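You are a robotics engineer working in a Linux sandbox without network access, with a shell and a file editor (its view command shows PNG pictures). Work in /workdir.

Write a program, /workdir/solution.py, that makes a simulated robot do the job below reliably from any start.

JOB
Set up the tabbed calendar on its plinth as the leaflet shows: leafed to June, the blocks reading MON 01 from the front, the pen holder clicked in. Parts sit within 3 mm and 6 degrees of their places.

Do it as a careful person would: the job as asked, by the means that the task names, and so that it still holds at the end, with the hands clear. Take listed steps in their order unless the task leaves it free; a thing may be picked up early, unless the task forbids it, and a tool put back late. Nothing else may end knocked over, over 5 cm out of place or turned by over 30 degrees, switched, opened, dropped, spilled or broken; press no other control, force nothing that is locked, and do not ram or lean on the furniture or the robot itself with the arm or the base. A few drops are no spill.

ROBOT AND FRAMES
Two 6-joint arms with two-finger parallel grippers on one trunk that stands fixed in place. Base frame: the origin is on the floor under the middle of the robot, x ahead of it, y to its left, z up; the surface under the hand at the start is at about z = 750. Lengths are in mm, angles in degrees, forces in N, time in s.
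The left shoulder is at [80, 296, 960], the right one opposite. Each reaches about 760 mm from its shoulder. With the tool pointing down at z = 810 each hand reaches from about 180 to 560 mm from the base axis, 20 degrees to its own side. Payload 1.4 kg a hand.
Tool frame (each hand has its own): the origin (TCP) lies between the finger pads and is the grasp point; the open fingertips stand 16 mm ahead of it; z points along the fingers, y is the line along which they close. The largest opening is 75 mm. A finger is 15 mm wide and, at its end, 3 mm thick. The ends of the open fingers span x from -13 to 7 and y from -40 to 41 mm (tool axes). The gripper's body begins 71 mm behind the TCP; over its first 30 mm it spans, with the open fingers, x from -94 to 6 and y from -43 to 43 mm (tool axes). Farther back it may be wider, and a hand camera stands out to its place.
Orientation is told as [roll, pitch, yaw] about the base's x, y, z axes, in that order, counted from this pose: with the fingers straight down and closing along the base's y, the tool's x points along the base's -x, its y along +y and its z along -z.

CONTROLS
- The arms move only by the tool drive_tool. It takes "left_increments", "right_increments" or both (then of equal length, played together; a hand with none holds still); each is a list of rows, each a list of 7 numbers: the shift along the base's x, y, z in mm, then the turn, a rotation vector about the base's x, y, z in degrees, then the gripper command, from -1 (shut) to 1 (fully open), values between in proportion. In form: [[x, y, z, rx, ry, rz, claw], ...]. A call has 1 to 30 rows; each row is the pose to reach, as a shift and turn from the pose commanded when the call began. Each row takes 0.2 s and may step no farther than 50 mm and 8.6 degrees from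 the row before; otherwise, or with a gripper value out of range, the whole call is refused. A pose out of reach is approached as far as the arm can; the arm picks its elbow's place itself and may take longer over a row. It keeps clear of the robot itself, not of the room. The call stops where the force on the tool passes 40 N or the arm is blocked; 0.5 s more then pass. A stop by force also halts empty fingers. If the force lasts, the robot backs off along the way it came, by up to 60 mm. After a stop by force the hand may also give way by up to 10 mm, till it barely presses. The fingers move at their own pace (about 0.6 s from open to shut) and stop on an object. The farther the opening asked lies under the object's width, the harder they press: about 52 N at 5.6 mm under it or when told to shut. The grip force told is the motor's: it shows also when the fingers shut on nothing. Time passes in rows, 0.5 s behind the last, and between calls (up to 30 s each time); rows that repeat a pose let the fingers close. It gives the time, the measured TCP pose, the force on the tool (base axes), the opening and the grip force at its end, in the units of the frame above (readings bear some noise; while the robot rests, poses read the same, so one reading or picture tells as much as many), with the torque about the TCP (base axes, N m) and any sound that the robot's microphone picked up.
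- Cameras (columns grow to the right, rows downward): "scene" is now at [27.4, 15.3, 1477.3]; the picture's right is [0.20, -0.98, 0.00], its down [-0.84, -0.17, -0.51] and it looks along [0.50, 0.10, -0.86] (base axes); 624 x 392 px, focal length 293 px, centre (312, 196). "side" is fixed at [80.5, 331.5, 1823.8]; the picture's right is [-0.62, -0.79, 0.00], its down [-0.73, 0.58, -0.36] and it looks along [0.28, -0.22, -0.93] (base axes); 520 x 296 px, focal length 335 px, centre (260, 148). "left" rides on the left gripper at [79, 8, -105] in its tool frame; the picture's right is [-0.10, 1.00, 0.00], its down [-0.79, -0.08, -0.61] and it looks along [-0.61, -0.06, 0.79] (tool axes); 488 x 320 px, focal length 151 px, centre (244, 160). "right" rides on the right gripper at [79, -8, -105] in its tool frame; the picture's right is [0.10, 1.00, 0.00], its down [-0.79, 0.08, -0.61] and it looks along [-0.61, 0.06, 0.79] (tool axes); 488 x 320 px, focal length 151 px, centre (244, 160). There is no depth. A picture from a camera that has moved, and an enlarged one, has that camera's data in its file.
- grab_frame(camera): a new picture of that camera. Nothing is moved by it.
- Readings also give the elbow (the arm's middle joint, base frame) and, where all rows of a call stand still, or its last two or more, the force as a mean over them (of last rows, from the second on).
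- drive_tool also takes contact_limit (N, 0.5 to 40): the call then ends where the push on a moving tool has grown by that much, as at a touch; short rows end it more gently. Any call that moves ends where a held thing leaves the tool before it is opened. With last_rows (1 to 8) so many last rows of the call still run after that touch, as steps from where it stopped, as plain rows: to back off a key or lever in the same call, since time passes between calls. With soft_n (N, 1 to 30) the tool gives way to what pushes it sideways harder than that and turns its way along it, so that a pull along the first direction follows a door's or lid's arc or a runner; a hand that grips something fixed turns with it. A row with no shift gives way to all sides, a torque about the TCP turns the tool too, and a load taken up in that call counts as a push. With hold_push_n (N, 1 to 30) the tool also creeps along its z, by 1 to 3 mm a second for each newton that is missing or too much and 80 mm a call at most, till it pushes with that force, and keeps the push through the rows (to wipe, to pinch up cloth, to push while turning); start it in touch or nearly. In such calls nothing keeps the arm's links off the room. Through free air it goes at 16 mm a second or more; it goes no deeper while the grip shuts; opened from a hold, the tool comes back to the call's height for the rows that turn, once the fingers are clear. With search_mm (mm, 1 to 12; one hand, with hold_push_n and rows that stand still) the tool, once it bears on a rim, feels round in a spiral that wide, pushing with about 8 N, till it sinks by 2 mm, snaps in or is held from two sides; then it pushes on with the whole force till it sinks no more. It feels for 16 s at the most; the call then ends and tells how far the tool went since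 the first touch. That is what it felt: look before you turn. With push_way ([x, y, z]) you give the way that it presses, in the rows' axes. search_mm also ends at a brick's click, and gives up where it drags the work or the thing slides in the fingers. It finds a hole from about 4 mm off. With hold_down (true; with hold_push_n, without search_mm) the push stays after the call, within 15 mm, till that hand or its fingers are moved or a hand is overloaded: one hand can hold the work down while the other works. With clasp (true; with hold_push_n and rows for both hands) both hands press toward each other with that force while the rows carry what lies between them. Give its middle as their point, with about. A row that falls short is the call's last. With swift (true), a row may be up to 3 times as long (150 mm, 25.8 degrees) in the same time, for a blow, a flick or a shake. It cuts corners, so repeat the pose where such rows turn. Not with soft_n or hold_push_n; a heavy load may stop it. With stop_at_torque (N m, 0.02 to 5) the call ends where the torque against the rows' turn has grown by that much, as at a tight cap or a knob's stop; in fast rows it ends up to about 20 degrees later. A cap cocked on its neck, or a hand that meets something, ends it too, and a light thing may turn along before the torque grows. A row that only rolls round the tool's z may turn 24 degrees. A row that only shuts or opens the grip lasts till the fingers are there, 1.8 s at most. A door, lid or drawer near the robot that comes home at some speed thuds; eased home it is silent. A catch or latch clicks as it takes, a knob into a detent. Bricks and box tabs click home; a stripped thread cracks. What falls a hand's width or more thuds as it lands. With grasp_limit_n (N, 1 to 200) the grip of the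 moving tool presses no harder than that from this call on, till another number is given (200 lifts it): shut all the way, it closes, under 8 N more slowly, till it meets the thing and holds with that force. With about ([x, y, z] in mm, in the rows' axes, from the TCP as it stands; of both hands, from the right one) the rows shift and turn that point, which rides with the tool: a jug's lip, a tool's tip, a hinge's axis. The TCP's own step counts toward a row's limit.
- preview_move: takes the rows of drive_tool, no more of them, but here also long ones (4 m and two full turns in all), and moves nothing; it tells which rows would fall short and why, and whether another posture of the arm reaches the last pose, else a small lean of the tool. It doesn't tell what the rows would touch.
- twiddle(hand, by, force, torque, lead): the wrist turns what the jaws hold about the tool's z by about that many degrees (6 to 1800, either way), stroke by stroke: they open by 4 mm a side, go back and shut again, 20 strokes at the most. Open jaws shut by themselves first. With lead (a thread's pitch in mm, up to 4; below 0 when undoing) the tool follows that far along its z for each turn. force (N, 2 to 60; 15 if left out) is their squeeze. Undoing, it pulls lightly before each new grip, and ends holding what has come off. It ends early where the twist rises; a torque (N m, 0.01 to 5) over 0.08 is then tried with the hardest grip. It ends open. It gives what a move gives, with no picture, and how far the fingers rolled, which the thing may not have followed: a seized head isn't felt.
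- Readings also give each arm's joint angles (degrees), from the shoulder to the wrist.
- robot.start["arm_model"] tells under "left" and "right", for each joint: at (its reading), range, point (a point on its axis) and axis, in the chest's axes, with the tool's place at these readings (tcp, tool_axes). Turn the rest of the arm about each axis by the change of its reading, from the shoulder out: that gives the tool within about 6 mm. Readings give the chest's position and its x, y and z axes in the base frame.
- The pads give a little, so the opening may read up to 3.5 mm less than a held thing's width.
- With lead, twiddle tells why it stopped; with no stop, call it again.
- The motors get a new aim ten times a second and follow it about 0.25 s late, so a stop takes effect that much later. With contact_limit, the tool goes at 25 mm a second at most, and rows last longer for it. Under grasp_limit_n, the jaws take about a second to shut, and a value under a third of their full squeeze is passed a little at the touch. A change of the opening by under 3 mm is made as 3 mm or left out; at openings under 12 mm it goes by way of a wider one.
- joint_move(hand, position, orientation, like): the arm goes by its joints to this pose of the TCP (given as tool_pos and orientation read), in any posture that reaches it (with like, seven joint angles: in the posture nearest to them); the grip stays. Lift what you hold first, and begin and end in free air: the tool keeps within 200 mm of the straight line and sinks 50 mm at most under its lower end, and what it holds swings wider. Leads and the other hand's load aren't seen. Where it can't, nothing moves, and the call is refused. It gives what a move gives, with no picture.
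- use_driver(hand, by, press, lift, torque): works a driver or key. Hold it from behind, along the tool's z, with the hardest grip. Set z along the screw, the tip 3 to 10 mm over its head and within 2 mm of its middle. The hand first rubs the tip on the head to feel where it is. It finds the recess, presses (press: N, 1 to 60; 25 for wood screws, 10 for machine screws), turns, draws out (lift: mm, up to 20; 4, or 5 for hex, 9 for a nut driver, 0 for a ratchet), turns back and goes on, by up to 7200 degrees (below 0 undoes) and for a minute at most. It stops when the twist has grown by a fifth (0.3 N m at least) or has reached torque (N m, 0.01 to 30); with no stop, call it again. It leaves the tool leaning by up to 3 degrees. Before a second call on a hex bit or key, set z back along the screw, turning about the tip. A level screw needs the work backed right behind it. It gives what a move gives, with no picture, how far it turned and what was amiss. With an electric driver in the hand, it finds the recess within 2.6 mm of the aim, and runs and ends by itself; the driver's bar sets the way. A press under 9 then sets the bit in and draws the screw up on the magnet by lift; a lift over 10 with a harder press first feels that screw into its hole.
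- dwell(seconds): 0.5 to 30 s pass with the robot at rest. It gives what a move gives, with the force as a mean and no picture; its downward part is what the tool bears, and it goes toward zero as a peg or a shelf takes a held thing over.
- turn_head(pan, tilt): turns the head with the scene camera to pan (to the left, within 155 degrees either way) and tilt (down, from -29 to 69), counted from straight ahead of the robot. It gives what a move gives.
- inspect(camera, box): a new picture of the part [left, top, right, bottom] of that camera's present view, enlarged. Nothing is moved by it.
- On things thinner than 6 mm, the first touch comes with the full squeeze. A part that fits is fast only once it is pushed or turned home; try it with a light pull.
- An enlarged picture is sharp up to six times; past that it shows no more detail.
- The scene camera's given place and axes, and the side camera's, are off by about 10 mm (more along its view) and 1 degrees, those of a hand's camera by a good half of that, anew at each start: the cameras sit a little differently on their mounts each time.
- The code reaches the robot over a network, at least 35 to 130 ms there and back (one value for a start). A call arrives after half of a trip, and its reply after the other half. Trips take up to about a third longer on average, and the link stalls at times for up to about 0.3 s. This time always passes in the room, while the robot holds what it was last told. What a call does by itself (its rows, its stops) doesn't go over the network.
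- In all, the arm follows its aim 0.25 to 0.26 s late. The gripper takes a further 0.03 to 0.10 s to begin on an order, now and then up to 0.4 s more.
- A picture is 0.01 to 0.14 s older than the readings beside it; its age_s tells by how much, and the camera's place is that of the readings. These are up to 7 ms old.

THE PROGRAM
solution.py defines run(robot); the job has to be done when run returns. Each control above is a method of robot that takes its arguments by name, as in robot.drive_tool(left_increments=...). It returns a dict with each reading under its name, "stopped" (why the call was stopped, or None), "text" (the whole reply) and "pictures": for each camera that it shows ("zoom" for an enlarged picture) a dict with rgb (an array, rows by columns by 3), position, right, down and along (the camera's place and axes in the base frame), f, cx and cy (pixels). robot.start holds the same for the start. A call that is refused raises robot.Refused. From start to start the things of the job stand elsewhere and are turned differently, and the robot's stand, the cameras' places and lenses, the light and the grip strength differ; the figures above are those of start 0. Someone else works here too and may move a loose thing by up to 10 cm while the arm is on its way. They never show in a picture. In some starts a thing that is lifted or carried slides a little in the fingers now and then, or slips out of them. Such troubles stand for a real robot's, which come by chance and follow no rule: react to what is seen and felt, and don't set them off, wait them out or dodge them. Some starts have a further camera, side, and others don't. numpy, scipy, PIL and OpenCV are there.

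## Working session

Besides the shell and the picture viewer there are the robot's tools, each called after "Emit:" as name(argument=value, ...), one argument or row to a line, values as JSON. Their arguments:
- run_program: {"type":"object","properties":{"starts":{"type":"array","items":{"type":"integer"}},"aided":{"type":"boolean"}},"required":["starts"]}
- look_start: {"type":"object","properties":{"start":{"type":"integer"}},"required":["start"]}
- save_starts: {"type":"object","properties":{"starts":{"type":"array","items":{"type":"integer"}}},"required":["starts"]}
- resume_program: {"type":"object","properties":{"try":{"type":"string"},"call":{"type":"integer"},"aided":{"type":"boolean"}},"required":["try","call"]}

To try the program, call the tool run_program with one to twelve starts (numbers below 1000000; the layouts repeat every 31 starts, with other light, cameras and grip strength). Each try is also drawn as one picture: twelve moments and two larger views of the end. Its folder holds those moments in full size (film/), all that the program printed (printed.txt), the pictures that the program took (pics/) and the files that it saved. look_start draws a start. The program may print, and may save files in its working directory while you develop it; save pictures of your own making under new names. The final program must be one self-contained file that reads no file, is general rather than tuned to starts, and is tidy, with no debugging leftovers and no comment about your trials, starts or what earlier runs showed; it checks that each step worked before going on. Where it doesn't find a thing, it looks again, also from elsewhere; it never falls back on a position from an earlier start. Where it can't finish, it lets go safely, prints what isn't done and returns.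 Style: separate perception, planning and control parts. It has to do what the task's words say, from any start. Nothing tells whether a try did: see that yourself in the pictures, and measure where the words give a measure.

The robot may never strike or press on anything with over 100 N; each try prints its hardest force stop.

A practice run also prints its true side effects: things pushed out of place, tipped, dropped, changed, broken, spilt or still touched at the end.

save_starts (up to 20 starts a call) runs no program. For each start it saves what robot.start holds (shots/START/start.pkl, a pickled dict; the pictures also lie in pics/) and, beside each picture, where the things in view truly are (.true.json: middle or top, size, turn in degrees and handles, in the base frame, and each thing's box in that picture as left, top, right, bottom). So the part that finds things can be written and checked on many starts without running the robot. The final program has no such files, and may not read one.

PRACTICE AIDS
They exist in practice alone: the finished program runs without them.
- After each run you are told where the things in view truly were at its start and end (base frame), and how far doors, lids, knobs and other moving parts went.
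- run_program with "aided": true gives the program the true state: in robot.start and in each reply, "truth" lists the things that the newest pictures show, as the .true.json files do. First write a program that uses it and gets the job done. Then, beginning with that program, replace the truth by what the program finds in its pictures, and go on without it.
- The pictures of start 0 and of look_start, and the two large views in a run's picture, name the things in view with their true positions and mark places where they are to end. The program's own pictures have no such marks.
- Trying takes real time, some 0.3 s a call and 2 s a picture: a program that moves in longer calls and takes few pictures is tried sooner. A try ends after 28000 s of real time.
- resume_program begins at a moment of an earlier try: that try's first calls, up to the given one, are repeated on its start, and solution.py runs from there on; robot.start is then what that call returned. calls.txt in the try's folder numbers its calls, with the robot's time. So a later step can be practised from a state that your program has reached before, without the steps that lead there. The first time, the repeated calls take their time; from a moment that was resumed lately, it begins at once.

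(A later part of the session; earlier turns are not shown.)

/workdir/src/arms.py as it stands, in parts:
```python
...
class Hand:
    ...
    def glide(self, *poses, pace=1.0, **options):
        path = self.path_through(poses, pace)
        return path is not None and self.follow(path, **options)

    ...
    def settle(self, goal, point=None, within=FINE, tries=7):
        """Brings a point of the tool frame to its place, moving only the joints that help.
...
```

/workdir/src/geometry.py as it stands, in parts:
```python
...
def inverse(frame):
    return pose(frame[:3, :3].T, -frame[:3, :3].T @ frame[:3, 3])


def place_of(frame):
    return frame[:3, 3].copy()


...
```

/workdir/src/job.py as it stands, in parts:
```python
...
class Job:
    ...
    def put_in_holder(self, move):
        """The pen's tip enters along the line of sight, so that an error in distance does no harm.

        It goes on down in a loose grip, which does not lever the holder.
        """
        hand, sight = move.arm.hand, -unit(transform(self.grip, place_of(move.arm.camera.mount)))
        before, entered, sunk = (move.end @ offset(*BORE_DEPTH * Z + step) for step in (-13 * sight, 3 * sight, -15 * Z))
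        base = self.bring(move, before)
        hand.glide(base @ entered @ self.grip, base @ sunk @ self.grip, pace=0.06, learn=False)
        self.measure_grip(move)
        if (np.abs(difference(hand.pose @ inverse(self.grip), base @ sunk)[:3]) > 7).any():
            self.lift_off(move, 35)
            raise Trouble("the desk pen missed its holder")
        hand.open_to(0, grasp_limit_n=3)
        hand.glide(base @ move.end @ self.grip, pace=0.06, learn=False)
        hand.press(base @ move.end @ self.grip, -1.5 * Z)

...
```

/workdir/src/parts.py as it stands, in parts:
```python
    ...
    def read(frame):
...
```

```bash
cd /workdir && ./tr 051_start14 436 496; grep -h "hover pen" runs/051*/log.txt | cut -c1-150
```

```text
436 535.7 r 1 settle/settle [456.8, -26.3, 936.1] [1.2, -28.5, -5.4] w 8.8 54.2 F [2.9, 2.4, -0.1] 
 settled True [-0.4 -0.6 0.2 -0.3 0.6 -0.3]
439 537.6 r 2 bring/glide [449.7, -30.7, 922.9] [1.2, -28.2, -5.6] w 8.8 53.5 F [4.3, 3.3, 0.7] 
440 538.4 r 1 settle/settle [450.0, -31.1, 922.7] [1.0, -28.2, -5.6] w 8.8 54.3 F [2.8, 1.7, 0.6] 
441 539.2 r 1 settle/settle [449.5, -30.4, 922.6] [1.0, -28.2, -5.5] w 8.8 53.9 F [0.9, 0.2, 0.6] 
442 540.0 r 1 settle/settle [449.8, -31.0, 922.5] [1.0, -28.1, -5.6] w 8.8 53.8 F [-1.4, -1.6, -0.3] 
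 settled True [-0.5 0.3 -1.7 -0. 0.1 0. ]
444 542.5 r 1 bring/glide [448.9, -30.0, 918.0] [1.0, -28.3, -5.7] w 8.8 53.7 F [-3.2, -2.9, -0.9] 
445 543.3 r 1 settle/settle [449.1, -30.6, 917.3] [0.8, -28.1, -5.5] w 8.8 54.1 F [-3.5, -2.2, -1.4] 
 settled True [-0.4 0.2 -0.5 0.1 0.1 0. ]
446 546.3 r 12 put_in_holder/glide [459.5, -28.3, 906.2] [1.7, -29.0, -5.9] w 8.8 54.3 F [0.9, 2.1, 6.4] 
448 547.2 r 1 lift_off/relax [459.6, -28.6, 906.5] [1.7, -29.0, -5.9] w 8.8 54.4 F [-2.5, -2.5, 0.5] 
449 548.4 r 3 lift_off/glide [460.0, -28.9, 938.8] [1.5, -28.8, -5.9] w 8.8 54.1 F [-1.9, -2.1, -2.8] 
452 553.0 r 18 park/go [415.3, -402.3, 1012.7] [5.5, -27.8, -7.7] w 8.8 53.8 F [3.2, 0.6, 1.0] 
453 553.7 r 1 park/go [407.6, -409.9, 1015.0] [5.4, -28.1, -7.9] w 8.8 54.5 F [4.6, -1.7, 2.8] 
455 557.9 r 17 bring/go [457.1, -24.8, 935.5] [1.3, -28.2, -5.8] w 8.8 53.8 F [-4.4, -4.6, -2.0] 
 settled True [-1.3 -1.9 1.1 -0.4 -0. 0.1]
458 559.7 r 2 bring/glide [447.0, -29.1, 919.8] [0.5, -27.4, -5.4] w 8.8 53.8 F [4.7, 3.3, 0.6] 
459 560.5 r 1 settle/settle [448.3, -30.4, 919.7] [0.1, -27.6, -5.4] w 8.8 54.0 F [-2.9, -3.0, -2.4] 
460 561.2 r 1 settle/settle [448.6, -29.8, 921.2] [0.5, -27.6, -6.3] w 8.8 54.0 F [0.4, -1.0, -1.5] 
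461 562.0 r 1 settle/settle [448.8, -29.2, 921.3] [0.1, -27.8, -5.0] w 8.8 54.6 F [1.4, 0.3, 0.1] 
 settled True [-0. 0.6 1. 0.6 -0.1 -0.2]
463 564.6 r 1 bring/glide [449.2, -29.8, 919.5] [0.8, -27.9, -5.7] w 8.8 54.2 F [3.2, 2.4, 0.2] 
464 565.4 r 1 settle/settle [448.0, -28.9, 918.5] [0.6, -27.8, -5.3] w 8.8 54.3 F [-1.4, -3.3, -0.5] 
 settled True [0.5 0. -0.7 0.2 -0.3 -0. ]
465 568.3 r 12 put_in_holder/glide [459.8, -26.8, 906.9] [1.7, -29.1, -5.6] w 8.8 54.3 F [1.9, 2.3, 8.3] 
467 569.2 r 1 lift_off/relax [459.7, -27.1, 907.4] [1.7, -29.0, -5.6] w 8.8 54.3 F [-0.3, 0.1, 1.0] 
468 570.4 r 3 lift_off/glide [459.8, -27.0, 939.6] [1.3, -28.6, -5.4] w 8.8 53.7 F [-0.9, -0.9, -2.4] 
471 574.8 r 18 park/go [412.8, -402.5, 1014.3] [5.1, -27.7, -7.3] w 8.8 54.7 F [2.0, -0.5, 0.6] 
472 575.6 r 1 park/go [406.9, -410.5, 1015.8] [5.4, -28.2, -7.1] w 8.8 53.4 F [4.3, -2.0, 3.4] 
474 579.9 r 17 bring/go [454.9, -25.5, 935.7] [1.1, -28.4, -5.9] w 8.8 53.8 F [-4.3, -4.4, -0.6] 
 settled True [0.1 -1.3 1.2 -0.1 -0.1 0.3]
477 581.7 r 2 bring/glide [448.3, -28.5, 920.6] [0.4, -27.7, -5.3] w 8.8 53.9 F [6.1, 5.0, 0.8] 
478 582.5 r 1 settle/settle [449.0, -29.3, 920.9] [0.4, -27.7, -5.2] w 8.8 53.9 F [0.6, 0.6, -2.0] 
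479 583.2 r 1 settle/settle [449.1, -29.0, 922.2] [0.7, -27.9, -5.6] w 8.8 54.3 F [0.0, 0.5, -1.5] 
480 584.0 r 1 settle/settle [449.4, -29.7, 921.8] [0.4, -27.9, -5.2] w 8.8 54.4 F [-1.5, -1.0, -1.6] 
 settled True [-1.2 0.9 1. 0.3 -0.3 -0.2]
482 586.6 r 1 bring/glide [448.7, -30.9, 919.1] [1.3, -28.4, -6.0] w 8.8 54.0 F [3.4, 3.1, 1.3] 
483 587.4 r 1 settle/settle [448.1, -31.4, 919.2] [1.1, -28.3, -5.8] w 8.8 54.0 F [2.1, 1.4, 0.0] 
484 588.2 r 1 settle/settle [447.8, -31.5, 919.0] [1.1, -28.2, -6.0] w 8.8 54.4 F [-1.7, -1.5, -1.4] 
 settled True [0.4 0.6 -0.9 -0.1 -0.1 0.3]
485 591.1 r 12 put_in_holder/glide [456.9, -29.8, 897.8] [1.1, -28.8, -5.5] w 8.8 53.7 F [-0.3, 0.2, 1.2] 
487 592.5 r 1 put_in_holder/open_to [456.6, -30.3, 897.1] [1.1, -28.7, -5.5] w 9.5 6.5 F [-1.1, 0.5, 1.2] 
488 595.3 r 11 put_in_holder/glide [456.6, -29.7, 870.3] [1.0, -28.6, -5.4] w 9.5 6.6 F [0.8, -0.2, 1.1] 
489 596.1 r 1 press/press [457.0, -31.0, 868.4] [1.1, -28.5, -5.8] w 9.5 6.8 F [3.3, 2.8, 4.1] 
 pressed [-0. -0. -1.5] off goal [0.8 -0.7 0.1 0. -0. -0.1] true [0.9 -0.6 67. ] (14.0, 1)
490 596.9 r 1 leave/relax [457.1, -30.6, 868.5] [1.1, -28.6, -5.7] w 9.5 6.3 F [-2.9, -2.6, 1.5] 
491 598.3 r 1 leave/open_to [457.2, -30.7, 868.7] [1.2, -28.6, -5.8] w 29.5 0.1 F [-0.4, 0.3, -0.5] 
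492 600.0 r 6 leave/glide [456.4, -30.7, 936.7] [1.1, -28.5, -5.6] w 29.5 0.1 F [-1.7, -1.5, -1.7] 
493 603.9 r 16 park/go [261.6, -478.2, 1013.3] [2.1, 2.8, -4.6] w 29.5 0.0 F [2.3, -1.9, 0.9] 
## hover pen right true-believed [ 3.3  0.9 -1.1] tilt 2 0 toolz [-0.3  0.1 -1. ] grip [-0.6  0.3 -4.3 -0.  -0.9  0. ] call 414
## hover pen right true-believed [ 0.2  0.7 -1.3] tilt 1 0 toolz [ 0.   0.5 -0.9] grip [-0.9  0.8 -3.1 -0.  -1.2  0. ] call 445
## hover pen right true-believed [-0.5  0.2 -0.4] tilt 0 0 toolz [-0.   0.5 -0.9] grip [-1.7  0.4 -2.6  0.2 -1.4 -0. ] call 464
## hover pen right true-believed [-0.5 -0.6 -0.6] tilt 1 0 toolz [-0.   0.5 -0.9] grip [-2.5  0.5 -2.2  0.2 -1.7  0. ] call 484
## hover pen right true-believed [-1.7 -1.5 -4.1] tilt 1 0 toolz [-0.1  0.3 -1. ] grip [-1.2  0.7 -3.3  0.  -1.   0. ] call 457
## hover pen right true-believed [ 2.6  1.  -1. ] tilt 1 0 toolz [-0.3  0.1 -1. ] grip [-0.8  0.2 -2.5 -0.  -0.7  0. ] call 401
## hover pen right true-believed [ 3.2  1.  -3. ] tilt 1 0 toolz [ 0.4  0.4 -0.9] grip [-0.3 -0.1 -3.4  0.1 -1.1  0. ] call 440
## hover pen right true-believed [ 0.2 -3.6 -2.4] tilt 1 0 toolz [ 0.1  0.4 -0.9] grip [ 0.5 -0.  -0.8  0.   0.1  0. ] call 433
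## hover pen right true-believed [ 0.  -0.6 -1.8] tilt 1 0 toolz [ 0.1  0.4 -0.9] grip [ 0.6  0.  -3.4 -0.  -0.4  0. ] call 350
## hover pen right true-believed [ 1.   0.2 -1.9] tilt 2 0 toolz [-0.3  0.1 -1. ] grip [-0.7  0.4 -5.6 -0.  -1.1  0. ] call 410
```

```bash
cd /workdir && python3 - <<'EOF'
p='src/job.py';s=open(p).read()
s=s.replace("for step in (-13 * sight, 3 * sight, -15 * Z))","for step in (-13 * sight, 1.5 * sight, -15 * Z))")
s=s.replace("""        hand.glide(base @ entered @ self.grip, base @ sunk @ self.grip, pace=0.06, learn=False)
""","""        hand.glide(base @ entered @ self.grip, pace=0.06, learn=False)
        hand.settle(base @ entered @ self.grip, place_of(inverse(self.grip)), (1.2, 1.2, 3, 2, 2, 3), tries=2)
        hand.glide(base @ sunk @ self.grip, pace=0.06, learn=False)
""")
open(p,'w').write(s)
EOF
cat dev/mock.py | head -70; cat src/cell.py
```

```text
"""./py dev/mock.py START... : dry run of solution.py on a kinematic robot; every fit returns its guess."""
import sys,os,pickle,runpy,json,time
os.makedirs('/tmp/runs/mock',exist_ok=True);os.chdir('/tmp/runs/mock')
for f in os.listdir('.'): os.remove(f)
sys.path[:0]=['/workdir/src','/workdir/dev']
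import vision
vision.locate=lambda view,model,guess,*a,**k: vision.Fit(guess,1.0,100,vision.np.zeros(6))
from lab3 import *
import lab3
from offroom import truths
lab3.snap=lambda *a,**k:None
import job,survey,offroom
survey.tab_shows=lambda view,prints,frame,month: month>=getattr(job,'MONTH',0)
survey.locate_block=lambda view,name,guess,*a:(vision.Fit(guess,1.0,100,None),1)
_tl=Job.turn_leaf
def turn_leaf(s):
    _tl(s);job.MONTH+=1
    if job.MONTH==5: s.layout.note('calendar',s.layout['plinth']@offset(*[(-3,0),(3,0),(0,-3)][s.link.robot.n%3])@STANDING)
Job.turn_leaf=turn_leaf
_nu=Job.nudge_calendar
def nudge_calendar(s): _nu(s);s.layout.note('calendar',s.layout['plinth']@STANDING)
Job.nudge_calendar=nudge_calendar
def find_pad(s):
    offroom.fill(s.layout,s.head.link.robot.start['truth'])
    for k in SEATS:
        if k not in s.layout.poses: s.layout.note(k,s.layout['pad']@offset(330,178,10))
        s.layout.note(k,s.layout[k])
    return True
Survey.find_pad=find_pad
Survey.find=lambda s,n,c:True
Arm.holds=lambda *a,**k:True
class Mock:
    class Refused(Exception): pass
    mock=1
    def __init__(s,n):
        s.start=pickle.load(open(f'/workdir/shots/{n}/start.pkl','rb'));s.start['truth']=truths(n);s._n=1;s.n=n
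        s.link=Link(s);s.h={k:Hand(s.link,k) for k in('left','right')};s.q={k:h.joints for k,h in s.h.items()};s.aim={k:h.aim for k,h in s.h.items()};s.r=s.link.readings
    def reply(s,**k):
        s._n+=1;return dict(s.r,stopped=None,heard='snap',**k)
    def grab_frame(s,camera): return s.reply()
    def inspect(s,camera,box): return s.reply(pictures={'zoom':s.start['pictures'][camera]})
    def turn_head(s,pan,tilt): return s.reply()
    def dwell(s,seconds): return s.reply()
    def joint_move(s,**k): return s.reply()
    def drive_tool(s,**a):
        for k,h in s.h.items():
            rows=a.get(k+'_increments')
            if rows:
                json.dumps(a);R=np.array(rows);D=np.diff(np.r_[np.zeros((1,7)),R],axis=0)
                assert len(R)<=30 and np.linalg.norm(D[:,:3],axis=1).max()<=50 and abs(R[:,6]).max()<=1
                for row in R:
                    g=nudged(s.aim[k],row);q,_=h.chain.solve(g,s.q[k]);s.q[k]=np.clip(s.q[k],q-h.DEAD_BAND,q+h.DEAD_BAND)
                s.aim[k]=g;T=h.chain.forward(s.q[k]);s.r[k+'_tool_pos']=T[:3,3];s.r[k+'_orientation']=Rotation.from_matrix(T[:3,:3]@TOOL_DOWN).as_euler('xyz',degrees=True)
                s.r[k+'_joint angles']=np.insert(s.q[k],2,0);s.r[k+'_gripper_width']=(R[-1,6]+1)*37.5;s.r['clock']=round(s.r['clock']+.2*len(R)+.6,1)
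        return s.reply()
lab3.MOCK=True
for n in sys.argv[1:]:
    job.MONTH=0;t=time.time();m=Mock(int(n));runpy.run_path('/workdir/solution.py')['run'](m);print('mock',n,'clock',m.r['clock'],'calls',m._n,f'cpu {time.time()-t:.0f}')
from plans import *
# ======================================================================
# Control: the robot at its desk
# ======================================================================


class Trouble(Exception):
    """A step did not work."""


def need(condition, what):
    if not condition:
        raise Trouble(what)


class Arm(Pilot):
    """A hand with its camera and its planner."""

    def __init__(self, link, name, room):
        hand = Hand(link, name)
        super().__init__(hand, HandCamera(hand), room)
        self.name, self.side = name, 1 if name == "left" else -1
        self.rest = pose(TOOL_DOWN, [250, self.side * 490, 1010])
        self.calibrated, self.width = False, 0.0

    def park(self):
        """Takes the hand out of the head's view; what it carries keeps its attitude."""
        if len(self.load):
            places = itertools.product((400, 340, 460), self.side * np.array([420, 340, 260]), (1020, 980))
            return self.go(self.best(pose(self.hand.pose, place) for place in places), pace=0.6)
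        return self.parked or self.go(self.rest)

    @property
    def parked(self):
        return length(difference(self.rest, self.hand.pose)) < 25

    def sight(self, model, guess, least, slack=0.0, hidden=()):
        """As Camera.sight, for a part that may have moved by slack (mm)."""
        doubt = self.hand.doubt_at(place_of(guess)) + slack * np.array([1, 1, 0.3, 0.1, 0.1, 0.4])
        return self.camera.sight(model, guess, doubt, least, hidden)

    def close_in(self, grip, before, within=1.0):
        """Comes to rest exactly on the pose before a grip, then goes straight on to the grip."""
        hand = self.hand
        need(hand.glide(before, pace=0.6), f"the {self.name} hand was held up")
        hand.settle(before, within=np.multiply(within, FINE), tries=4)
        need(hand.glide(grip, pace=0.3), f"the {self.name} hand was held up")
        hand.settle(grip, within=np.multiply(1.5 * within, FINE), tries=2)

    def holds(self, width, leeway=2.5):
        return abs(self.hand.opening - width) < leeway

    def carry(self, balls):
        self.load, self.width = balls, self.hand.opening

    @property
    def carries(self):
        """Whether what the hand took is still between its fingers."""
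        return len(self.load) > 0 and self.holds(self.width)

    def back_off(self):
        """Frees a hand that carries nothing from whatever it touches."""
        hand = self.hand
        if not self.carries and not self.parked:
            self.let_go(hand.opening + 14 if hand.claw == -1 and hand.opening > 1.5 else hand.opening)
        self.load = self.load if self.carries else self.load[:0]

    def put_down(self, spots):
        """Lets go of the load just over the spot where it can be brought lowest."""
        for height, spot in itertools.product(range(10, 260, 10), spots):
            goal = pose(self.hand.pose, spot + height * Z)
            if self.merit([goal], spare=1, gap=1) > 0 and self.go(goal, pace=0.5):
                return self.let_go(self.hand.opening + 25)

    def let_go(self, opening, back=50.0):
        self.hand.relax()
        self.hand.open_to(opening)
        self.load = self.load[:0]
        self.hand.glide(self.hand.pose @ offset(z=-back), pace=0.5)

    def telling_pose(self, target):
        """Of some free poses that show the target, the one that tells most about the joints' offsets."""
        options = []
        for _ in range(60):
            yaw, pitch, roll = self.chance.uniform([-15, 10, -85], [85, 55, 85]) * [-self.side, -1, 1]
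            goal = self.camera.aimed(rz(yaw) @ ry(pitch) @ rz(roll) @ TOOL_DOWN, target, self.chance.uniform(260, 320))
            if self.merit([goal], spare=14, gap=55) >= 1:
                spread = self.hand.spread_at(self.hand.joints_for(goal), place_of(goal))
                travel = np.abs(self.hand.joints_for(goal) - self.hand.joints).max()
                options.append((np.linalg.slogdet(spread)[1] - travel / 250, goal))
        return max(options, key=lambda option: option[0])[1] if options else None

    def calibrate(self, plinth, hidden=()):
        """Learns the camera's mount and the joints' offsets by looking at the plinth from several sides."""
        self.hand.forget_offsets()
        measured, looks = self.camera.measure_mount(), 0
        for _ in range(10):
            goal = self.telling_pose(place_of(plinth))
            if goal is not None and self.go(goal):
                measured = measured or self.camera.measure_mount()
                seen = self.sight(EDGES["plinth"], plinth, 0.65, hidden=hidden)
                if measured and seen is not None:
                    self.hand.learn_offsets(seen, plinth)
                    looks += 1
            if looks == 5:
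                break
        need(looks >= 3, f"the {self.name} hand could not see the plinth")
```

```bash
cd /workdir && cat solution.py && cat rs && cat dev/wrap.py && time ./py dev/mock.py 12 2>&1 | tail -5
```

```text
import sys; sys.path.insert(0,'/workdir/dev')
from lab3 import *
#!/bin/bash
# rs RUN CALL [RUN CALL ...] : make solution.py resume from the state whose clock matches; no args: plain dev wrapper
cp /workdir/dev/wrap.py /workdir/solution.py
if [ -n "$1" ]; then l=""; while [ -n "$1" ]; do l="$l'/workdir/runs/$1/state_$2.pkl',"; shift 2; done
echo "def run(robot): resume(robot,min([$l],key=lambda p:abs(pickle.load(open(p,'rb')).link.readings['clock']-robot.start['clock'])))" >> /workdir/solution.py; fi
exit 0
import sys; sys.path.insert(0,'/workdir/dev')
from lab3 import *
Trouble: the calendar's back board has swung in.
Trouble: the calendar's back board has swung in.
Trouble: the calendar's back board has swung in.
Not done: standing the calendar in the grooves; leafing to June; centring the calendar; seating the weekday block; seating the white cube; seating the red cube; seating the pen holder; seating the desk pen.
mock 12 clock 329.0 calls 210 cpu 19
real	0m19.789s
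user	0m19.594s
sys	0m0.116s
```

```bash
cd /workdir && sed -i 's/^survey.locate_block=/survey.spread_of=lambda *a:28.0\nsurvey.locate_block=/' dev/mock.py && time ./py dev/mock.py 12 4 2>&1 | tail -5
```

```text
The calendar is set up.
mock 12 clock 453.6 calls 333 cpu 27
The calendar is set up.
mock 4 clock 359.8 calls 269 cpu 17
real	0m44.309s
user	0m43.801s
sys	0m0.274s
```

Emit:
run_program(
  starts=[10,18,14,16,2,4,7,13],
  aided=true,
)

```text
start 10: the program ran to its end; ended at 519 s after 437 calls; force stops 0; side effects: none; picture: runs/054_start10/film.png
truly, at the start (base frame, mm): calendar plinth middle [466.0, 62.0, 764.0], turned -90.0 degrees; date cube middle [303.0, -261.0, 770.0], turned -145.0 degrees; tabbed calendar middle [433.0, 400.0, 794.0], turned -90.0 degrees; weekday block middle [378.0, -217.0, 770.0], turned -101.0 degrees; date cube middle [401.0, -339.0, 769.0], turned -60.0 degrees; desk pen middle [537.0, -230.0, 827.0], turned -90.0 degrees; pen holder middle [538.0, -172.0, 807.0], turned -90.0 degrees; back board middle [422.0, 400.0, 792.0], turned to -0.0 degrees (shut 0.0, open 28.0); tabbed february leaf middle [442.0, 402.0, 798.0], turned to -0.0 degrees (shut 0.0, open 329.0); tabbed april leaf middle [443.0, 402.0, 798.0], turned to -0.0 degrees (shut 0.0, open 329.0); tabbed january leaf middle [442.0, 398.0, 798.0], turned to -0.0 degrees (shut 0.0, open 329.0); tabbed june leaf middle [443.0, 402.0, 797.0], turned to -0.0 degrees (shut 0.0, open 329.0); tabbed march leaf middle [443.0, 398.0, 798.0], turned to -0.0 degrees (shut 0.0, open 329.0); tabbed august leaf middle [443.0, 402.0, 797.0], turned to -0.0 degrees (shut 0.0, open 329.0); tabbed may leaf middle [443.0, 398.0, 797.0],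 turned to -0.0 degrees (shut 0.0, open 329.0); tabbed october leaf middle [444.0, 402.0, 796.0], turned to -0.0 degrees (shut 0.0, open 329.0)
truly, at the end (base frame, mm): calendar plinth middle [466.0, 62.0, 764.0], turned -90.0 degrees; date cube middle [403.0, 85.0, 782.0], turned -90.0 degrees; tabbed calendar middle [477.0, 79.0, 855.0], turned -90.0 degrees; weekday block middle [403.0, 141.0, 782.0], turned -90.0 degrees; date cube middle [404.0, 43.0, 782.0], turned -90.0 degrees; desk pen middle [410.0, -75.0, 846.0], turned -75.0 degrees; pen holder middle [412.0, -73.0, 791.0], turned -78.0 degrees; memo block middle [460.0, 399.0, 773.0], turned -91.0 degrees; pen middle [400.0, -605.0, 755.0], turned 5.0 degrees; pen middle [440.0, -560.0, 755.0], turned -10.0 degrees; highlighter middle [420.0, -655.0, 759.0], turned -4.0 degrees; pad of post slips middle [370.0, -800.0, 754.0], turned -86.0 degrees
truly, parts that move: back board turns from 0 (shut) to 28 (open) degrees: -0 at the start, -0 to 28 on the way, 28 at the end; tabbed february leaf turns from 0 (shut) to 329 (open) degrees: -0 at the start, -0 to 329.2 on the way, 329.2 at the end; tabbed april leaf turns from 0 (shut) to 329 (open) degrees: -0 at the start, -0 to 329.2 on the way, 329.2 at the end; tabbed january leaf turns from 0 (shut) to 329 (open) degrees: -0 at the start, -0 to 329.2 on the way, 329.2 at the end; tabbed june leaf turns from 0 (shut) to 329 (open) degrees: -0 at the start, -0 to -0 on the way, -0 at the end; tabbed march leaf turns from 0 (shut) to 329 (open) degrees: -0 at the start, -0 to 329.2 on the way, 329.2 at the end; tabbed august leaf turns from 0 (shut) to 329 (open) degrees: -0 at the start, -0 to -0 on the way, -0 at the end; tabbed may leaf turns from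 0 (shut) to 329 (open) degrees: -0 at the start, -0 to 329.2 on the way, 329.2 at the end
Trouble: the weekday block did not sink into its pocket.
The calendar is set up.

start 18: the program ran to its end; ended at 486 s after 399 calls; force stops 0; side effects: none; picture: runs/054_start18/film.png
truly, at the start (base frame, mm): calendar plinth middle [466.0, -38.0, 764.0], turned -90.0 degrees; date cube middle [306.0, 8.0, 770.0], turned -103.0 degrees; tabbed calendar middle [433.0, 300.0, 794.0], turned -90.0 degrees; weekday block middle [368.0, -310.0, 770.0], turned -82.0 degrees; date cube middle [439.0, -388.0, 770.0], turned 40.0 degrees; desk pen middle [537.0, -330.0, 827.0], turned -90.0 degrees; pen holder middle [538.0, -272.0, 807.0], turned -90.0 degrees; back board middle [422.0, 300.0, 792.0], turned to -0.0 degrees (shut 0.0, open 28.0); tabbed february leaf middle [442.0, 302.0, 798.0], turned to -0.0 degrees (shut 0.0, open 329.0); tabbed april leaf middle [443.0, 302.0, 798.0], turned to -0.0 degrees (shut 0.0, open 329.0); tabbed june leaf middle [443.0, 302.0, 797.0], turned to -0.0 degrees (shut 0.0, open 329.0); tabbed january leaf middle [442.0, 298.0, 798.0], turned to -0.0 degrees (shut 0.0, open 329.0); tabbed august leaf middle [443.0, 302.0, 797.0], turned to -0.0 degrees (shut 0.0, open 329.0); tabbed march leaf middle [443.0, 298.0, 798.0], turned to -0.0 degrees (shut 0.0, open 329.0); tabbed october leaf middle [444.0, 302.0, 796.0], turned to -0.0 degrees (shut 0.0, open 329.0); tabbed may leaf middle [443.0, 298.0, 797.0], turned to -0.0 degrees (shut 0.0, open 329.0)
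truly, at the end (base frame, mm): calendar plinth middle [466.0, -37.0, 764.0], turned -90.0 degrees; date cube middle [403.0, -15.0, 782.0], turned -89.0 degrees; tabbed calendar middle [477.0, -21.0, 855.0], turned -90.0 degrees; weekday block middle [403.0, 43.0, 782.0], turned -90.0 degrees; date cube middle [403.0, -55.0, 782.0], turned -90.0 degrees; desk pen middle [412.0, -170.0, 846.0], turned -1.0 degrees; pen holder middle [413.0, -172.0, 791.0], turned 75.0 degrees; memo block middle [462.0, 300.0, 773.0], turned -90.0 degrees; pen middle [440.0, -660.0, 755.0], turned -10.0 degrees; pen middle [400.0, -705.0, 755.0], turned 5.0 degrees; highlighter middle [420.0, -755.0, 759.0], turned -4.0 degrees; drilled block middle [536.0, -302.0, 772.0], turned -91.0 degrees
truly, parts that move: back board turns from 0 (shut) to 28 (open) degrees: -0 at the start, -0 to 28 on the way, 28 at the end; tabbed february leaf turns from 0 (shut) to 329 (open) degrees: -0 at the start, -0 to 329.5 on the way, 329.2 at the end; tabbed april leaf turns from 0 (shut) to 329 (open) degrees: -0 at the start, -0 to 329.2 on the way, 329.2 at the end; tabbed june leaf turns from 0 (shut) to 329 (open) degrees: -0 at the start, -0 to -0 on the way, -0 at the end; tabbed january leaf turns from 0 (shut) to 329 (open) degrees: -0 at the start, -0 to 329.7 on the way, 329.2 at the end; tabbed august leaf turns from 0 (shut) to 329 (open) degrees: -0 at the start, -0 to -0 on the way, -0 at the end; tabbed march leaf turns from 0 (shut) to 329 (open) degrees: -0 at the start, -0 to 329.3 on the way, 329.2 at the end; tabbed october leaf turns from 0 (shut) to 329 (open) degrees: -0 at the start, -0 to -0 on the way, -0 at the end
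The calendar is set up.

start 14: the program ran to its end; ended at 590 s after 492 calls; force stops 0; side effects: none; picture: runs/054_start14/film.png
truly, at the start (base frame, mm): calendar plinth middle [512.0, 116.0, 764.0], turned -90.0 degrees; date cube middle [352.0, 155.0, 770.0], turned 13.0 degrees; tabbed calendar middle [482.0, 454.0, 794.0], turned -90.0 degrees; weekday block middle [412.0, -156.0, 770.0], turned -82.0 degrees; date cube middle [362.0, -175.0, 770.0], turned 99.0 degrees; desk pen middle [581.0, -177.0, 827.0], turned -90.0 degrees; pen holder middle [582.0, -119.0, 807.0], turned -90.0 degrees; desk pad middle [484.0, 154.0, 752.0], turned -90.0 degrees; pen middle [450.0, -555.0, 755.0], turned 5.0 degrees; pen middle [490.0, -510.0, 755.0], turned -10.0 degrees; highlighter middle [470.0, -605.0, 759.0], turned -4.0 degrees; back board middle [471.0, 454.0, 792.0], turned to -0.0 degrees (shut 0.0, open 28.0); tabbed january leaf middle [491.0, 452.0, 798.0], turned to -0.0 degrees (shut 0.0, open 329.0); tabbed march leaf middle [491.0, 452.0, 798.0], turned to -0.0 degrees (shut 0.0, open 329.0); tabbed may leaf middle [492.0, 452.0, 797.0], turned to -0.0 degrees (shut 0.0, open 329.0); tabbed february leaf middle [491.0, 455.0, 798.0], turned to -0.0 degrees (shut 0.0, open 329.0)
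truly, at the end (base frame, mm): calendar plinth middle [512.0, 116.0, 764.0], turned -90.0 degrees; date cube middle [451.0, 139.0, 782.0], turned -91.0 degrees; tabbed calendar middle [525.0, 133.0, 855.0], turned -90.0 degrees; weekday block middle [450.0, 197.0, 782.0], turned -90.0 degrees; date cube middle [450.0, 98.0, 782.0], turned -90.0 degrees; desk pen middle [457.0, -20.0, 846.0], turned -76.0 degrees; pen holder middle [458.0, -18.0, 791.0], turned -90.0 degrees; pen middle [450.0, -555.0, 755.0], turned 5.0 degrees; memo block middle [511.0, 453.0, 773.0], turned -91.0 degrees; pen middle [490.0, -510.0, 755.0], turned -10.0 degrees; highlighter middle [470.0, -605.0, 759.0], turned -4.0 degrees; pad of post slips middle [420.0, -750.0, 754.0], turned -86.0 degrees
truly, parts that move: back board turns from 0 (shut) to 28 (open) degrees: -0 at the start, -0 to 28 on the way, 27.8 at the end; tabbed january leaf turns from 0 (shut) to 329 (open) degrees: -0 at the start, -0 to 329.9 on the way, 329.4 at the end; tabbed march leaf turns from 0 (shut) to 329 (open) degrees: -0 at the start, -0 to 329.5 on the way, 329.4 at the end; tabbed may leaf turns from 0 (shut) to 329 (open) degrees: -0 at the start, -0 to 329.5 on the way, 329.4 at the end; tabbed february leaf turns from 0 (shut) to 329 (open) degrees: -0 at the start, -0 to 329.7 on the way, 329.4 at the end; tabbed april leaf turns from 0 (shut) to 329 (open) degrees: -0 at the start, -0 to 329.5 on the way, 329.4 at the end; tabbed june leaf turns from 0 (shut) to 329 (open) degrees: -0 at the start, -0 to -0 on the way, -0 at the end; tabbed august leaf turns from 0 (shut) to 329 (open) degrees: -0 at the start, -0 to -0 on the way, -0 at the end
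Trouble: there is no way to the plinth.
Trouble: the pen holder did not sink into its hole.
The calendar is set up.

start 16: the program ran to its end; ended at 521 s after 433 calls; force stops 0; side effects: none; picture: runs/054_start16/film.png
truly, at the start (base frame, mm): calendar plinth middle [427.0, 100.0, 764.0], turned -89.0 degrees; date cube middle [299.0, 111.0, 770.0], turned -149.0 degrees; tabbed calendar middle [383.0, 400.0, 794.0], turned -90.0 degrees; weekday block middle [337.0, -224.0, 770.0], turned -5.0 degrees; date cube middle [409.0, -206.0, 770.0], turned 158.0 degrees; desk pen middle [487.0, -230.0, 827.0], turned -90.0 degrees; pen holder middle [488.0, -172.0, 807.0], turned -90.0 degrees; desk pad middle [388.0, 100.0, 752.0], turned -90.0 degrees; tabbed january leaf middle [392.0, 398.0, 798.0], turned to -0.0 degrees (shut 0.0, open 329.0); tabbed march leaf middle [393.0, 398.0, 798.0], turned to -0.0 degrees (shut 0.0, open 329.0); tabbed may leaf middle [393.0, 398.0, 797.0], turned to -0.0 degrees (shut 0.0, open 329.0); tabbed july leaf middle [393.0, 398.0, 797.0], turned to -0.0 degrees (shut 0.0, open 329.0); back board middle [372.0, 400.0, 792.0], turned to -0.0 degrees (shut 0.0, open 28.0); tabbed september leaf middle [394.0, 398.0, 796.0], turned to -0.0 degrees (shut 0.0, open 329.0); tabbed november leaf middle [394.0, 398.0, 796.0], turned to -0.0 degrees (shut 0.0, open 329.0); tabbed february leaf middle [392.0, 402.0, 798.0], turned to -0.0 degrees (shut 0.0, open 329.0)
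truly, at the end (base frame, mm): calendar plinth middle [427.0, 100.0, 764.0], turned -89.0 degrees; date cube middle [365.0, 122.0, 782.0], turned -90.0 degrees; tabbed calendar middle [439.0, 117.0, 855.0], turned -90.0 degrees; weekday block middle [365.0, 178.0, 782.0], turned -89.0 degrees; date cube middle [365.0, 80.0, 782.0], turned -90.0 degrees; desk pen middle [374.0, -37.0, 846.0], turned -74.0 degrees; pen holder middle [375.0, -35.0, 791.0], turned -80.0 degrees; memo block middle [413.0, 400.0, 773.0], turned -90.0 degrees; pen middle [390.0, -560.0, 755.0], turned -10.0 degrees; pen middle [350.0, -605.0, 755.0], turned 5.0 degrees; highlighter middle [370.0, -655.0, 759.0], turned -4.0 degrees; sticky notes middle [540.0, -630.0, 755.0], turned -78.0 degrees; pad of post slips middle [320.0, -800.0, 754.0], turned -86.0 degrees; drilled block middle [487.0, -200.0, 772.0], turned -91.0 degrees
truly, parts that move: tabbed january leaf turns from 0 (shut) to 329 (open) degrees: -0 at the start, -0 to 329.9 on the way, 329.3 at the end; tabbed march leaf turns from 0 (shut) to 329 (open) degrees: -0 at the start, -0 to 329.4 on the way, 329.3 at the end; tabbed may leaf turns from 0 (shut) to 329 (open) degrees: -0 at the start, -0 to 329.4 on the way, 329.3 at the end; tabbed july leaf turns from 0 (shut) to 329 (open) degrees: -0 at the start, -0 to -0 on the way, -0 at the end; back board turns from 0 (shut) to 28 (open) degrees: -0 at the start, -0 to 28 on the way, 27.9 at the end; tabbed september leaf turns from 0 (shut) to 329 (open) degrees: -0 at the start, -0 to -0 on the way, -0 at the end; tabbed november leaf turns from 0 (shut) to 329 (open) degrees: -0 at the start, -0 to -0 on the way, -0 at the end; tabbed february leaf turns from 0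 (shut) to 329 (open) degrees: -0 at the start, -0 to 329.9 on the way, 329.3 at the end
The calendar is set up.

start 2: the program ran to its end; ended at 563 s after 482 calls; force stops 0; side effects: none; picture: runs/054_start2/film.png
truly, at the start (base frame, mm): calendar plinth middle [470.0, -62.0, 764.0], turned 98.0 degrees; date cube middle [318.0, -32.0, 770.0], turned -13.0 degrees; tabbed calendar middle [426.0, 247.0, 794.0], turned -90.0 degrees; weekday block middle [365.0, -364.0, 770.0], turned -82.0 degrees; date cube middle [289.0, -281.0, 770.0], turned 43.0 degrees; desk pen middle [534.0, -383.0, 827.0], turned -90.0 degrees; pen holder middle [535.0, -325.0, 807.0], turned -90.0 degrees; desk pad middle [433.0, -53.0, 752.0], turned -90.0 degrees; back board middle [415.0, 246.0, 792.0], turned to -0.0 degrees (shut 0.0, open 28.0); tabbed january leaf middle [435.0, 245.0, 798.0], turned to -0.0 degrees (shut 0.0, open 329.0); tabbed march leaf middle [435.0, 245.0, 798.0], turned to -0.0 degrees (shut 0.0, open 329.0); tabbed may leaf middle [436.0, 245.0, 797.0], turned to -0.0 degrees (shut 0.0, open 329.0); tabbed july leaf middle [436.0, 245.0, 797.0], turned to -0.0 degrees (shut 0.0, open 329.0); tabbed september leaf middle [436.0, 245.0, 796.0], turned to -0.0 degrees (shut 0.0, open 329.0); tabbed november leaf middle [437.0, 245.0, 796.0], turned to -0.0 degrees (shut 0.0, open 329.0); tabbed february leaf middle [435.0, 249.0, 798.0], turned to -0.0 degrees (shut 0.0, open 329.0)
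truly, at the end (base frame, mm): calendar plinth middle [463.0, -89.0, 764.0], turned -89.0 degrees; date cube middle [401.0, -68.0, 782.0], turned -90.0 degrees; tabbed calendar middle [475.0, -71.0, 855.0], turned -90.0 degrees; weekday block middle [400.0, -9.0, 782.0], turned -90.0 degrees; date cube middle [401.0, -108.0, 782.0], turned -89.0 degrees; desk pen middle [410.0, -223.0, 846.0], turned -59.0 degrees; pen holder middle [412.0, -224.0, 791.0], turned 91.0 degrees; memo block middle [444.0, 250.0, 773.0], turned -94.0 degrees; pen middle [440.0, -710.0, 755.0], turned -10.0 degrees; pen middle [400.0, -755.0, 755.0], turned 5.0 degrees; drilled block middle [533.0, -353.0, 772.0], turned -90.0 degrees; highlighter middle [420.0, -805.0, 759.0], turned -4.0 degrees
truly, parts that move: back board turns from 0 (shut) to 28 (open) degrees: -0 at the start, -0 to 28 on the way, 28 at the end; tabbed january leaf turns from 0 (shut) to 329 (open) degrees: -0 at the start, -0 to 330 on the way, 329.2 at the end; tabbed march leaf turns from 0 (shut) to 329 (open) degrees: -0 at the start, -0 to 329.6 on the way, 329.2 at the end; tabbed may leaf turns from 0 (shut) to 329 (open) degrees: -0 at the start, -0 to 329.2 on the way, 329.2 at the end; tabbed july leaf turns from 0 (shut) to 329 (open) degrees: -0 at the start, -0 to -0 on the way, -0 at the end; tabbed september leaf turns from 0 (shut) to 329 (open) degrees: -0 at the start, -0 to -0 on the way, -0 at the end; tabbed november leaf turns from 0 (shut) to 329 (open) degrees: -0 at the start, -0 to -0 on the way, -0 at the end; tabbed february leaf turns from 0 (shut) to 329 (open) degrees: -0 at the start, -0 to 330 on the way, 329.2 at the end
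The calendar is set up.

start 4: the program ran to its end; ended at 1047 s after 802 calls; force stops 0; side effects: none; picture: runs/054_start4/film.png
truly, at the start (base frame, mm): calendar plinth middle [464.0, -58.0, 764.0], turned -89.0 degrees; date cube middle [351.0, -436.0, 770.0], turned -138.0 degrees; tabbed calendar middle [427.0, 279.0, 794.0], turned -89.0 degrees; weekday block middle [403.0, -339.0, 770.0], turned -92.0 degrees; date cube middle [293.0, -216.0, 770.0], turned -32.0 degrees; desk pen middle [539.0, -350.0, 827.0], turned -89.0 degrees; pen holder middle [539.0, -292.0, 807.0], turned -89.0 degrees; back board middle [415.0, 279.0, 792.0], turned to -0.0 degrees (shut 0.0, open 28.0); tabbed january leaf middle [436.0, 277.0, 798.0], turned to -0.0 degrees (shut 0.0, open 329.0); tabbed march leaf middle [436.0, 277.0, 798.0], turned to -0.0 degrees (shut 0.0, open 329.0); tabbed may leaf middle [436.0, 277.0, 797.0], turned to -0.0 degrees (shut 0.0, open 329.0); tabbed july leaf middle [437.0, 277.0, 797.0], turned to -0.0 degrees (shut 0.0, open 329.0); tabbed september leaf middle [437.0, 277.0, 796.0], turned to -0.0 degrees (shut 0.0, open 329.0); tabbed november leaf middle [437.0, 277.0, 796.0], turned to -0.0 degrees (shut 0.0, open 329.0); tabbed february leaf middle [435.0, 281.0, 798.0], turned to -0.0 degrees (shut 0.0, open 329.0); tabbed april leaf middle [436.0, 281.0, 798.0], turned to -0.0 degrees (shut 0.0, open 329.0)
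truly, at the end (base frame, mm): calendar plinth middle [464.0, -58.0, 764.0], turned -89.0 degrees; date cube middle [401.0, -36.0, 782.0], turned -90.0 degrees; tabbed calendar middle [475.0, -41.0, 855.0], turned -90.0 degrees; weekday block middle [422.0, -279.0, 786.0], turned -174.0 degrees; date cube middle [401.0, -78.0, 782.0], turned -89.0 degrees; desk pen middle [412.0, -195.0, 846.0], turned 0.0 degrees; pen holder middle [412.0, -193.0, 791.0], turned 94.0 degrees; pen middle [440.0, -660.0, 755.0], turned -10.0 degrees; pen middle [400.0, -705.0, 755.0], turned 5.0 degrees; memo block middle [456.0, 279.0, 773.0], turned -89.0 degrees; drilled block middle [537.0, -320.0, 772.0], turned -88.0 degrees; highlighter middle [420.0, -755.0, 759.0], turned -4.0 degrees
truly, parts that move: back board turns from 0 (shut) to 28 (open) degrees: -0 at the start, -0 to 28 on the way, 28 at the end; tabbed january leaf turns from 0 (shut) to 329 (open) degrees: -0 at the start, -0 to 330 on the way, 329.2 at the end; tabbed march leaf turns from 0 (shut) to 329 (open) degrees: -0 at the start, -0 to 329.5 on the way, 329.2 at the end; tabbed may leaf turns from 0 (shut) to 329 (open) degrees: -0 at the start, -0 to 329.2 on the way, 329.2 at the end; tabbed july leaf turns from 0 (shut) to 329 (open) degrees: -0 at the start, -0 to -0 on the way, -0 at the end; tabbed september leaf turns from 0 (shut) to 329 (open) degrees: -0 at the start, -0 to -0 on the way, -0 at the end; tabbed november leaf turns from 0 (shut) to 329 (open) degrees: -0 at the start, -0 to -0 on the way, -0 at the end; tabbed february leaf turns from 0 (shut) to 329 (open) degrees: -0 at the start, -0 to 330 on the way, 329.2 at the end
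Trouble: there is no way for the weekday block.
Trouble: the weekday block is nowhere to be seen.
Trouble: the weekday block is nowhere to be seen.
Trouble: the weekday block is nowhere to be seen.
Trouble: the weekday block is nowhere to be seen.
Trouble: the weekday block is nowhere to be seen.
Trouble: the weekday block is nowhere to be seen.
Trouble: the weekday block is nowhere to be seen.
Trouble: the weekday block is nowhere to be seen.
Trouble: the weekday block is nowhere to be seen.
Trouble: the weekday block is nowhere to be seen.
Not done: seating the weekday block.

start 7: the program ran to its end; ended at 491 s after 411 calls; force stops 0; side effects: none; picture: runs/054_start7/film.png
truly, at the start (base frame, mm): calendar plinth middle [459.0, 45.0, 764.0], turned -90.0 degrees; date cube middle [275.0, 0.0, 770.0], turned 40.0 degrees; tabbed calendar middle [428.0, 382.0, 794.0], turned -90.0 degrees; weekday block middle [354.0, -212.0, 770.0], turned 173.0 degrees; date cube middle [295.0, -82.0, 770.0], turned 81.0 degrees; desk pen middle [529.0, -248.0, 827.0], turned -90.0 degrees; pen holder middle [530.0, -190.0, 807.0], turned -90.0 degrees; pen middle [440.0, -560.0, 755.0], turned -10.0 degrees; pen middle [400.0, -605.0, 755.0], turned 5.0 degrees; desk pad middle [431.0, 82.0, 752.0], turned -90.0 degrees; highlighter middle [420.0, -655.0, 759.0], turned -4.0 degrees; back board middle [417.0, 382.0, 792.0], turned to -0.0 degrees (shut 0.0, open 28.0); tabbed january leaf middle [437.0, 380.0, 798.0], turned to -0.0 degrees (shut 0.0, open 329.0); tabbed march leaf middle [437.0, 380.0, 798.0], turned to -0.0 degrees (shut 0.0, open 329.0); tabbed may leaf middle [437.0, 380.0, 797.0], turned to -0.0 degrees (shut 0.0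, open 329.0); tabbed july leaf middle [438.0, 380.0, 797.0], turned to -0.0 degrees (shut 0.0, open 329.0)
truly, at the end (base frame, mm): calendar plinth middle [459.0, 45.0, 764.0], turned -90.0 degrees; date cube middle [397.0, 67.0, 782.0], turned -90.0 degrees; tabbed calendar middle [470.0, 62.0, 855.0], turned -91.0 degrees; weekday block middle [397.0, 125.0, 782.0], turned -90.0 degrees; date cube middle [396.0, 27.0, 782.0], turned -90.0 degrees; desk pen middle [407.0, -88.0, 846.0], turned -74.0 degrees; pen holder middle [406.0, -90.0, 791.0], turned -135.0 degrees; memo block middle [456.0, 382.0, 773.0], turned -91.0 degrees; pen middle [400.0, -605.0, 755.0], turned 5.0 degrees; pen middle [440.0, -560.0, 755.0], turned -10.0 degrees; highlighter middle [420.0, -655.0, 759.0], turned -4.0 degrees; pad of post slips middle [370.0, -800.0, 754.0], turned -86.0 degrees
truly, parts that move: back board turns from 0 (shut) to 28 (open) degrees: -0 at the start, -0 to 28 on the way, 28 at the end; tabbed january leaf turns from 0 (shut) to 329 (open) degrees: -0 at the start, -0 to 329.9 on the way, 329.2 at the end; tabbed march leaf turns from 0 (shut) to 329 (open) degrees: -0 at the start, -0 to 329.5 on the way, 329.2 at the end; tabbed may leaf turns from 0 (shut) to 329 (open) degrees: -0 at the start, -0 to 329.2 on the way, 329.2 at the end; tabbed july leaf turns from 0 (shut) to 329 (open) degrees: -0 at the start, -0 to -0 on the way, -0 at the end; tabbed february leaf turns from 0 (shut) to 329 (open) degrees: -0 at the start, -0 to 329.9 on the way, 329.2 at the end; tabbed april leaf turns from 0 (shut) to 329 (open) degrees: -0 at the start, -0 to 329.4 on the way, 329.2 at the end; tabbed june leaf turns from 0 (shut) to 329 (open) degrees: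 -0 at the start, -0 to -0 on the way, -0 at the end
The calendar is set up.

start 13: the program ran to its end; ended at 656 s after 499 calls; force stops 0; side effects: none; picture: runs/054_start13/film.png
truly, at the start (base frame, mm): calendar plinth middle [416.0, -88.0, 764.0], turned -90.0 degrees; date cube middle [418.0, -419.0, 770.0], turned 125.0 degrees; tabbed calendar middle [383.0, 250.0, 794.0], turned -90.0 degrees; weekday block middle [350.0, -368.0, 770.0], turned -169.0 degrees; date cube middle [479.0, -478.0, 770.0], turned 166.0 degrees; desk pen middle [487.0, -380.0, 827.0], turned -90.0 degrees; pen holder middle [488.0, -322.0, 807.0], turned -90.0 degrees; desk pad middle [388.0, -50.0, 752.0], turned -90.0 degrees; back board middle [372.0, 250.0, 792.0], turned to -0.0 degrees (shut 0.0, open 28.0); tabbed january leaf middle [392.0, 248.0, 798.0], turned to -0.0 degrees (shut 0.0, open 329.0); tabbed march leaf middle [393.0, 248.0, 798.0], turned to -0.0 degrees (shut 0.0, open 329.0); tabbed may leaf middle [393.0, 248.0, 797.0], turned to -0.0 degrees (shut 0.0, open 329.0); tabbed july leaf middle [393.0, 248.0, 797.0], turned to -0.0 degrees (shut 0.0, open 329.0); tabbed september leaf middle [394.0, 248.0, 796.0], turned to -0.0 degrees (shut 0.0, open 329.0); tabbed november leaf middle [394.0, 248.0, 796.0], turned to -0.0 degrees (shut 0.0, open 329.0); tabbed february leaf middle [392.0, 252.0, 798.0], turned to -0.0 degrees (shut 0.0, open 329.0)
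truly, at the end (base frame, mm): calendar plinth middle [416.0, -88.0, 764.0], turned -90.0 degrees; date cube middle [353.0, -65.0, 782.0], turned -90.0 degrees; tabbed calendar middle [427.0, -69.0, 855.0], turned -90.0 degrees; weekday block middle [353.0, -9.0, 782.0], turned -90.0 degrees; date cube middle [354.0, -106.0, 782.0], turned -89.0 degrees; desk pen middle [487.0, -380.0, 827.0], turned -88.0 degrees; pen holder middle [363.0, -304.0, 766.0], turned 98.0 degrees; drilled block middle [486.0, -350.0, 772.0], turned -88.0 degrees; memo block middle [396.0, 254.0, 773.0], turned -96.0 degrees; pen middle [390.0, -710.0, 755.0], turned -10.0 degrees; pen middle [350.0, -755.0, 755.0], turned 5.0 degrees; highlighter middle [370.0, -805.0, 759.0], turned -4.0 degrees
truly, parts that move: back board turns from 0 (shut) to 28 (open) degrees: -0 at the start, -0 to 28 on the way, 28 at the end; tabbed january leaf turns from 0 (shut) to 329 (open) degrees: -0 at the start, -0 to 330.1 on the way, 329.2 at the end; tabbed march leaf turns from 0 (shut) to 329 (open) degrees: -0 at the start, -0 to 329.5 on the way, 329.2 at the end; tabbed may leaf turns from 0 (shut) to 329 (open) degrees: -0 at the start, -0 to 329.2 on the way, 329.2 at the end; tabbed july leaf turns from 0 (shut) to 329 (open) degrees: -0 at the start, -0 to -0 on the way, -0 at the end; tabbed september leaf turns from 0 (shut) to 329 (open) degrees: -0 at the start, -0 to -0 on the way, -0 at the end; tabbed november leaf turns from 0 (shut) to 329 (open) degrees: -0 at the start, -0 to -0 on the way, -0 at the end; tabbed february leaf turns from 0 (shut) to 329 (open) degrees: -0 at the start, -0 to 330.1 on the way, 329.2 at the end
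Trouble: there is no way for the pen holder.
Trouble: the pen holder is nowhere to be seen.
Trouble: the pen holder is nowhere to be seen.
Trouble: the pen holder is nowhere to be seen.
Trouble: the pen holder is nowhere to be seen.
Trouble: the pen holder is nowhere to be seen.
Trouble: the pen holder is nowhere to be seen.
Trouble: the pen holder is nowhere to be seen.
Not done: seating the pen holder; seating the desk pen.
```

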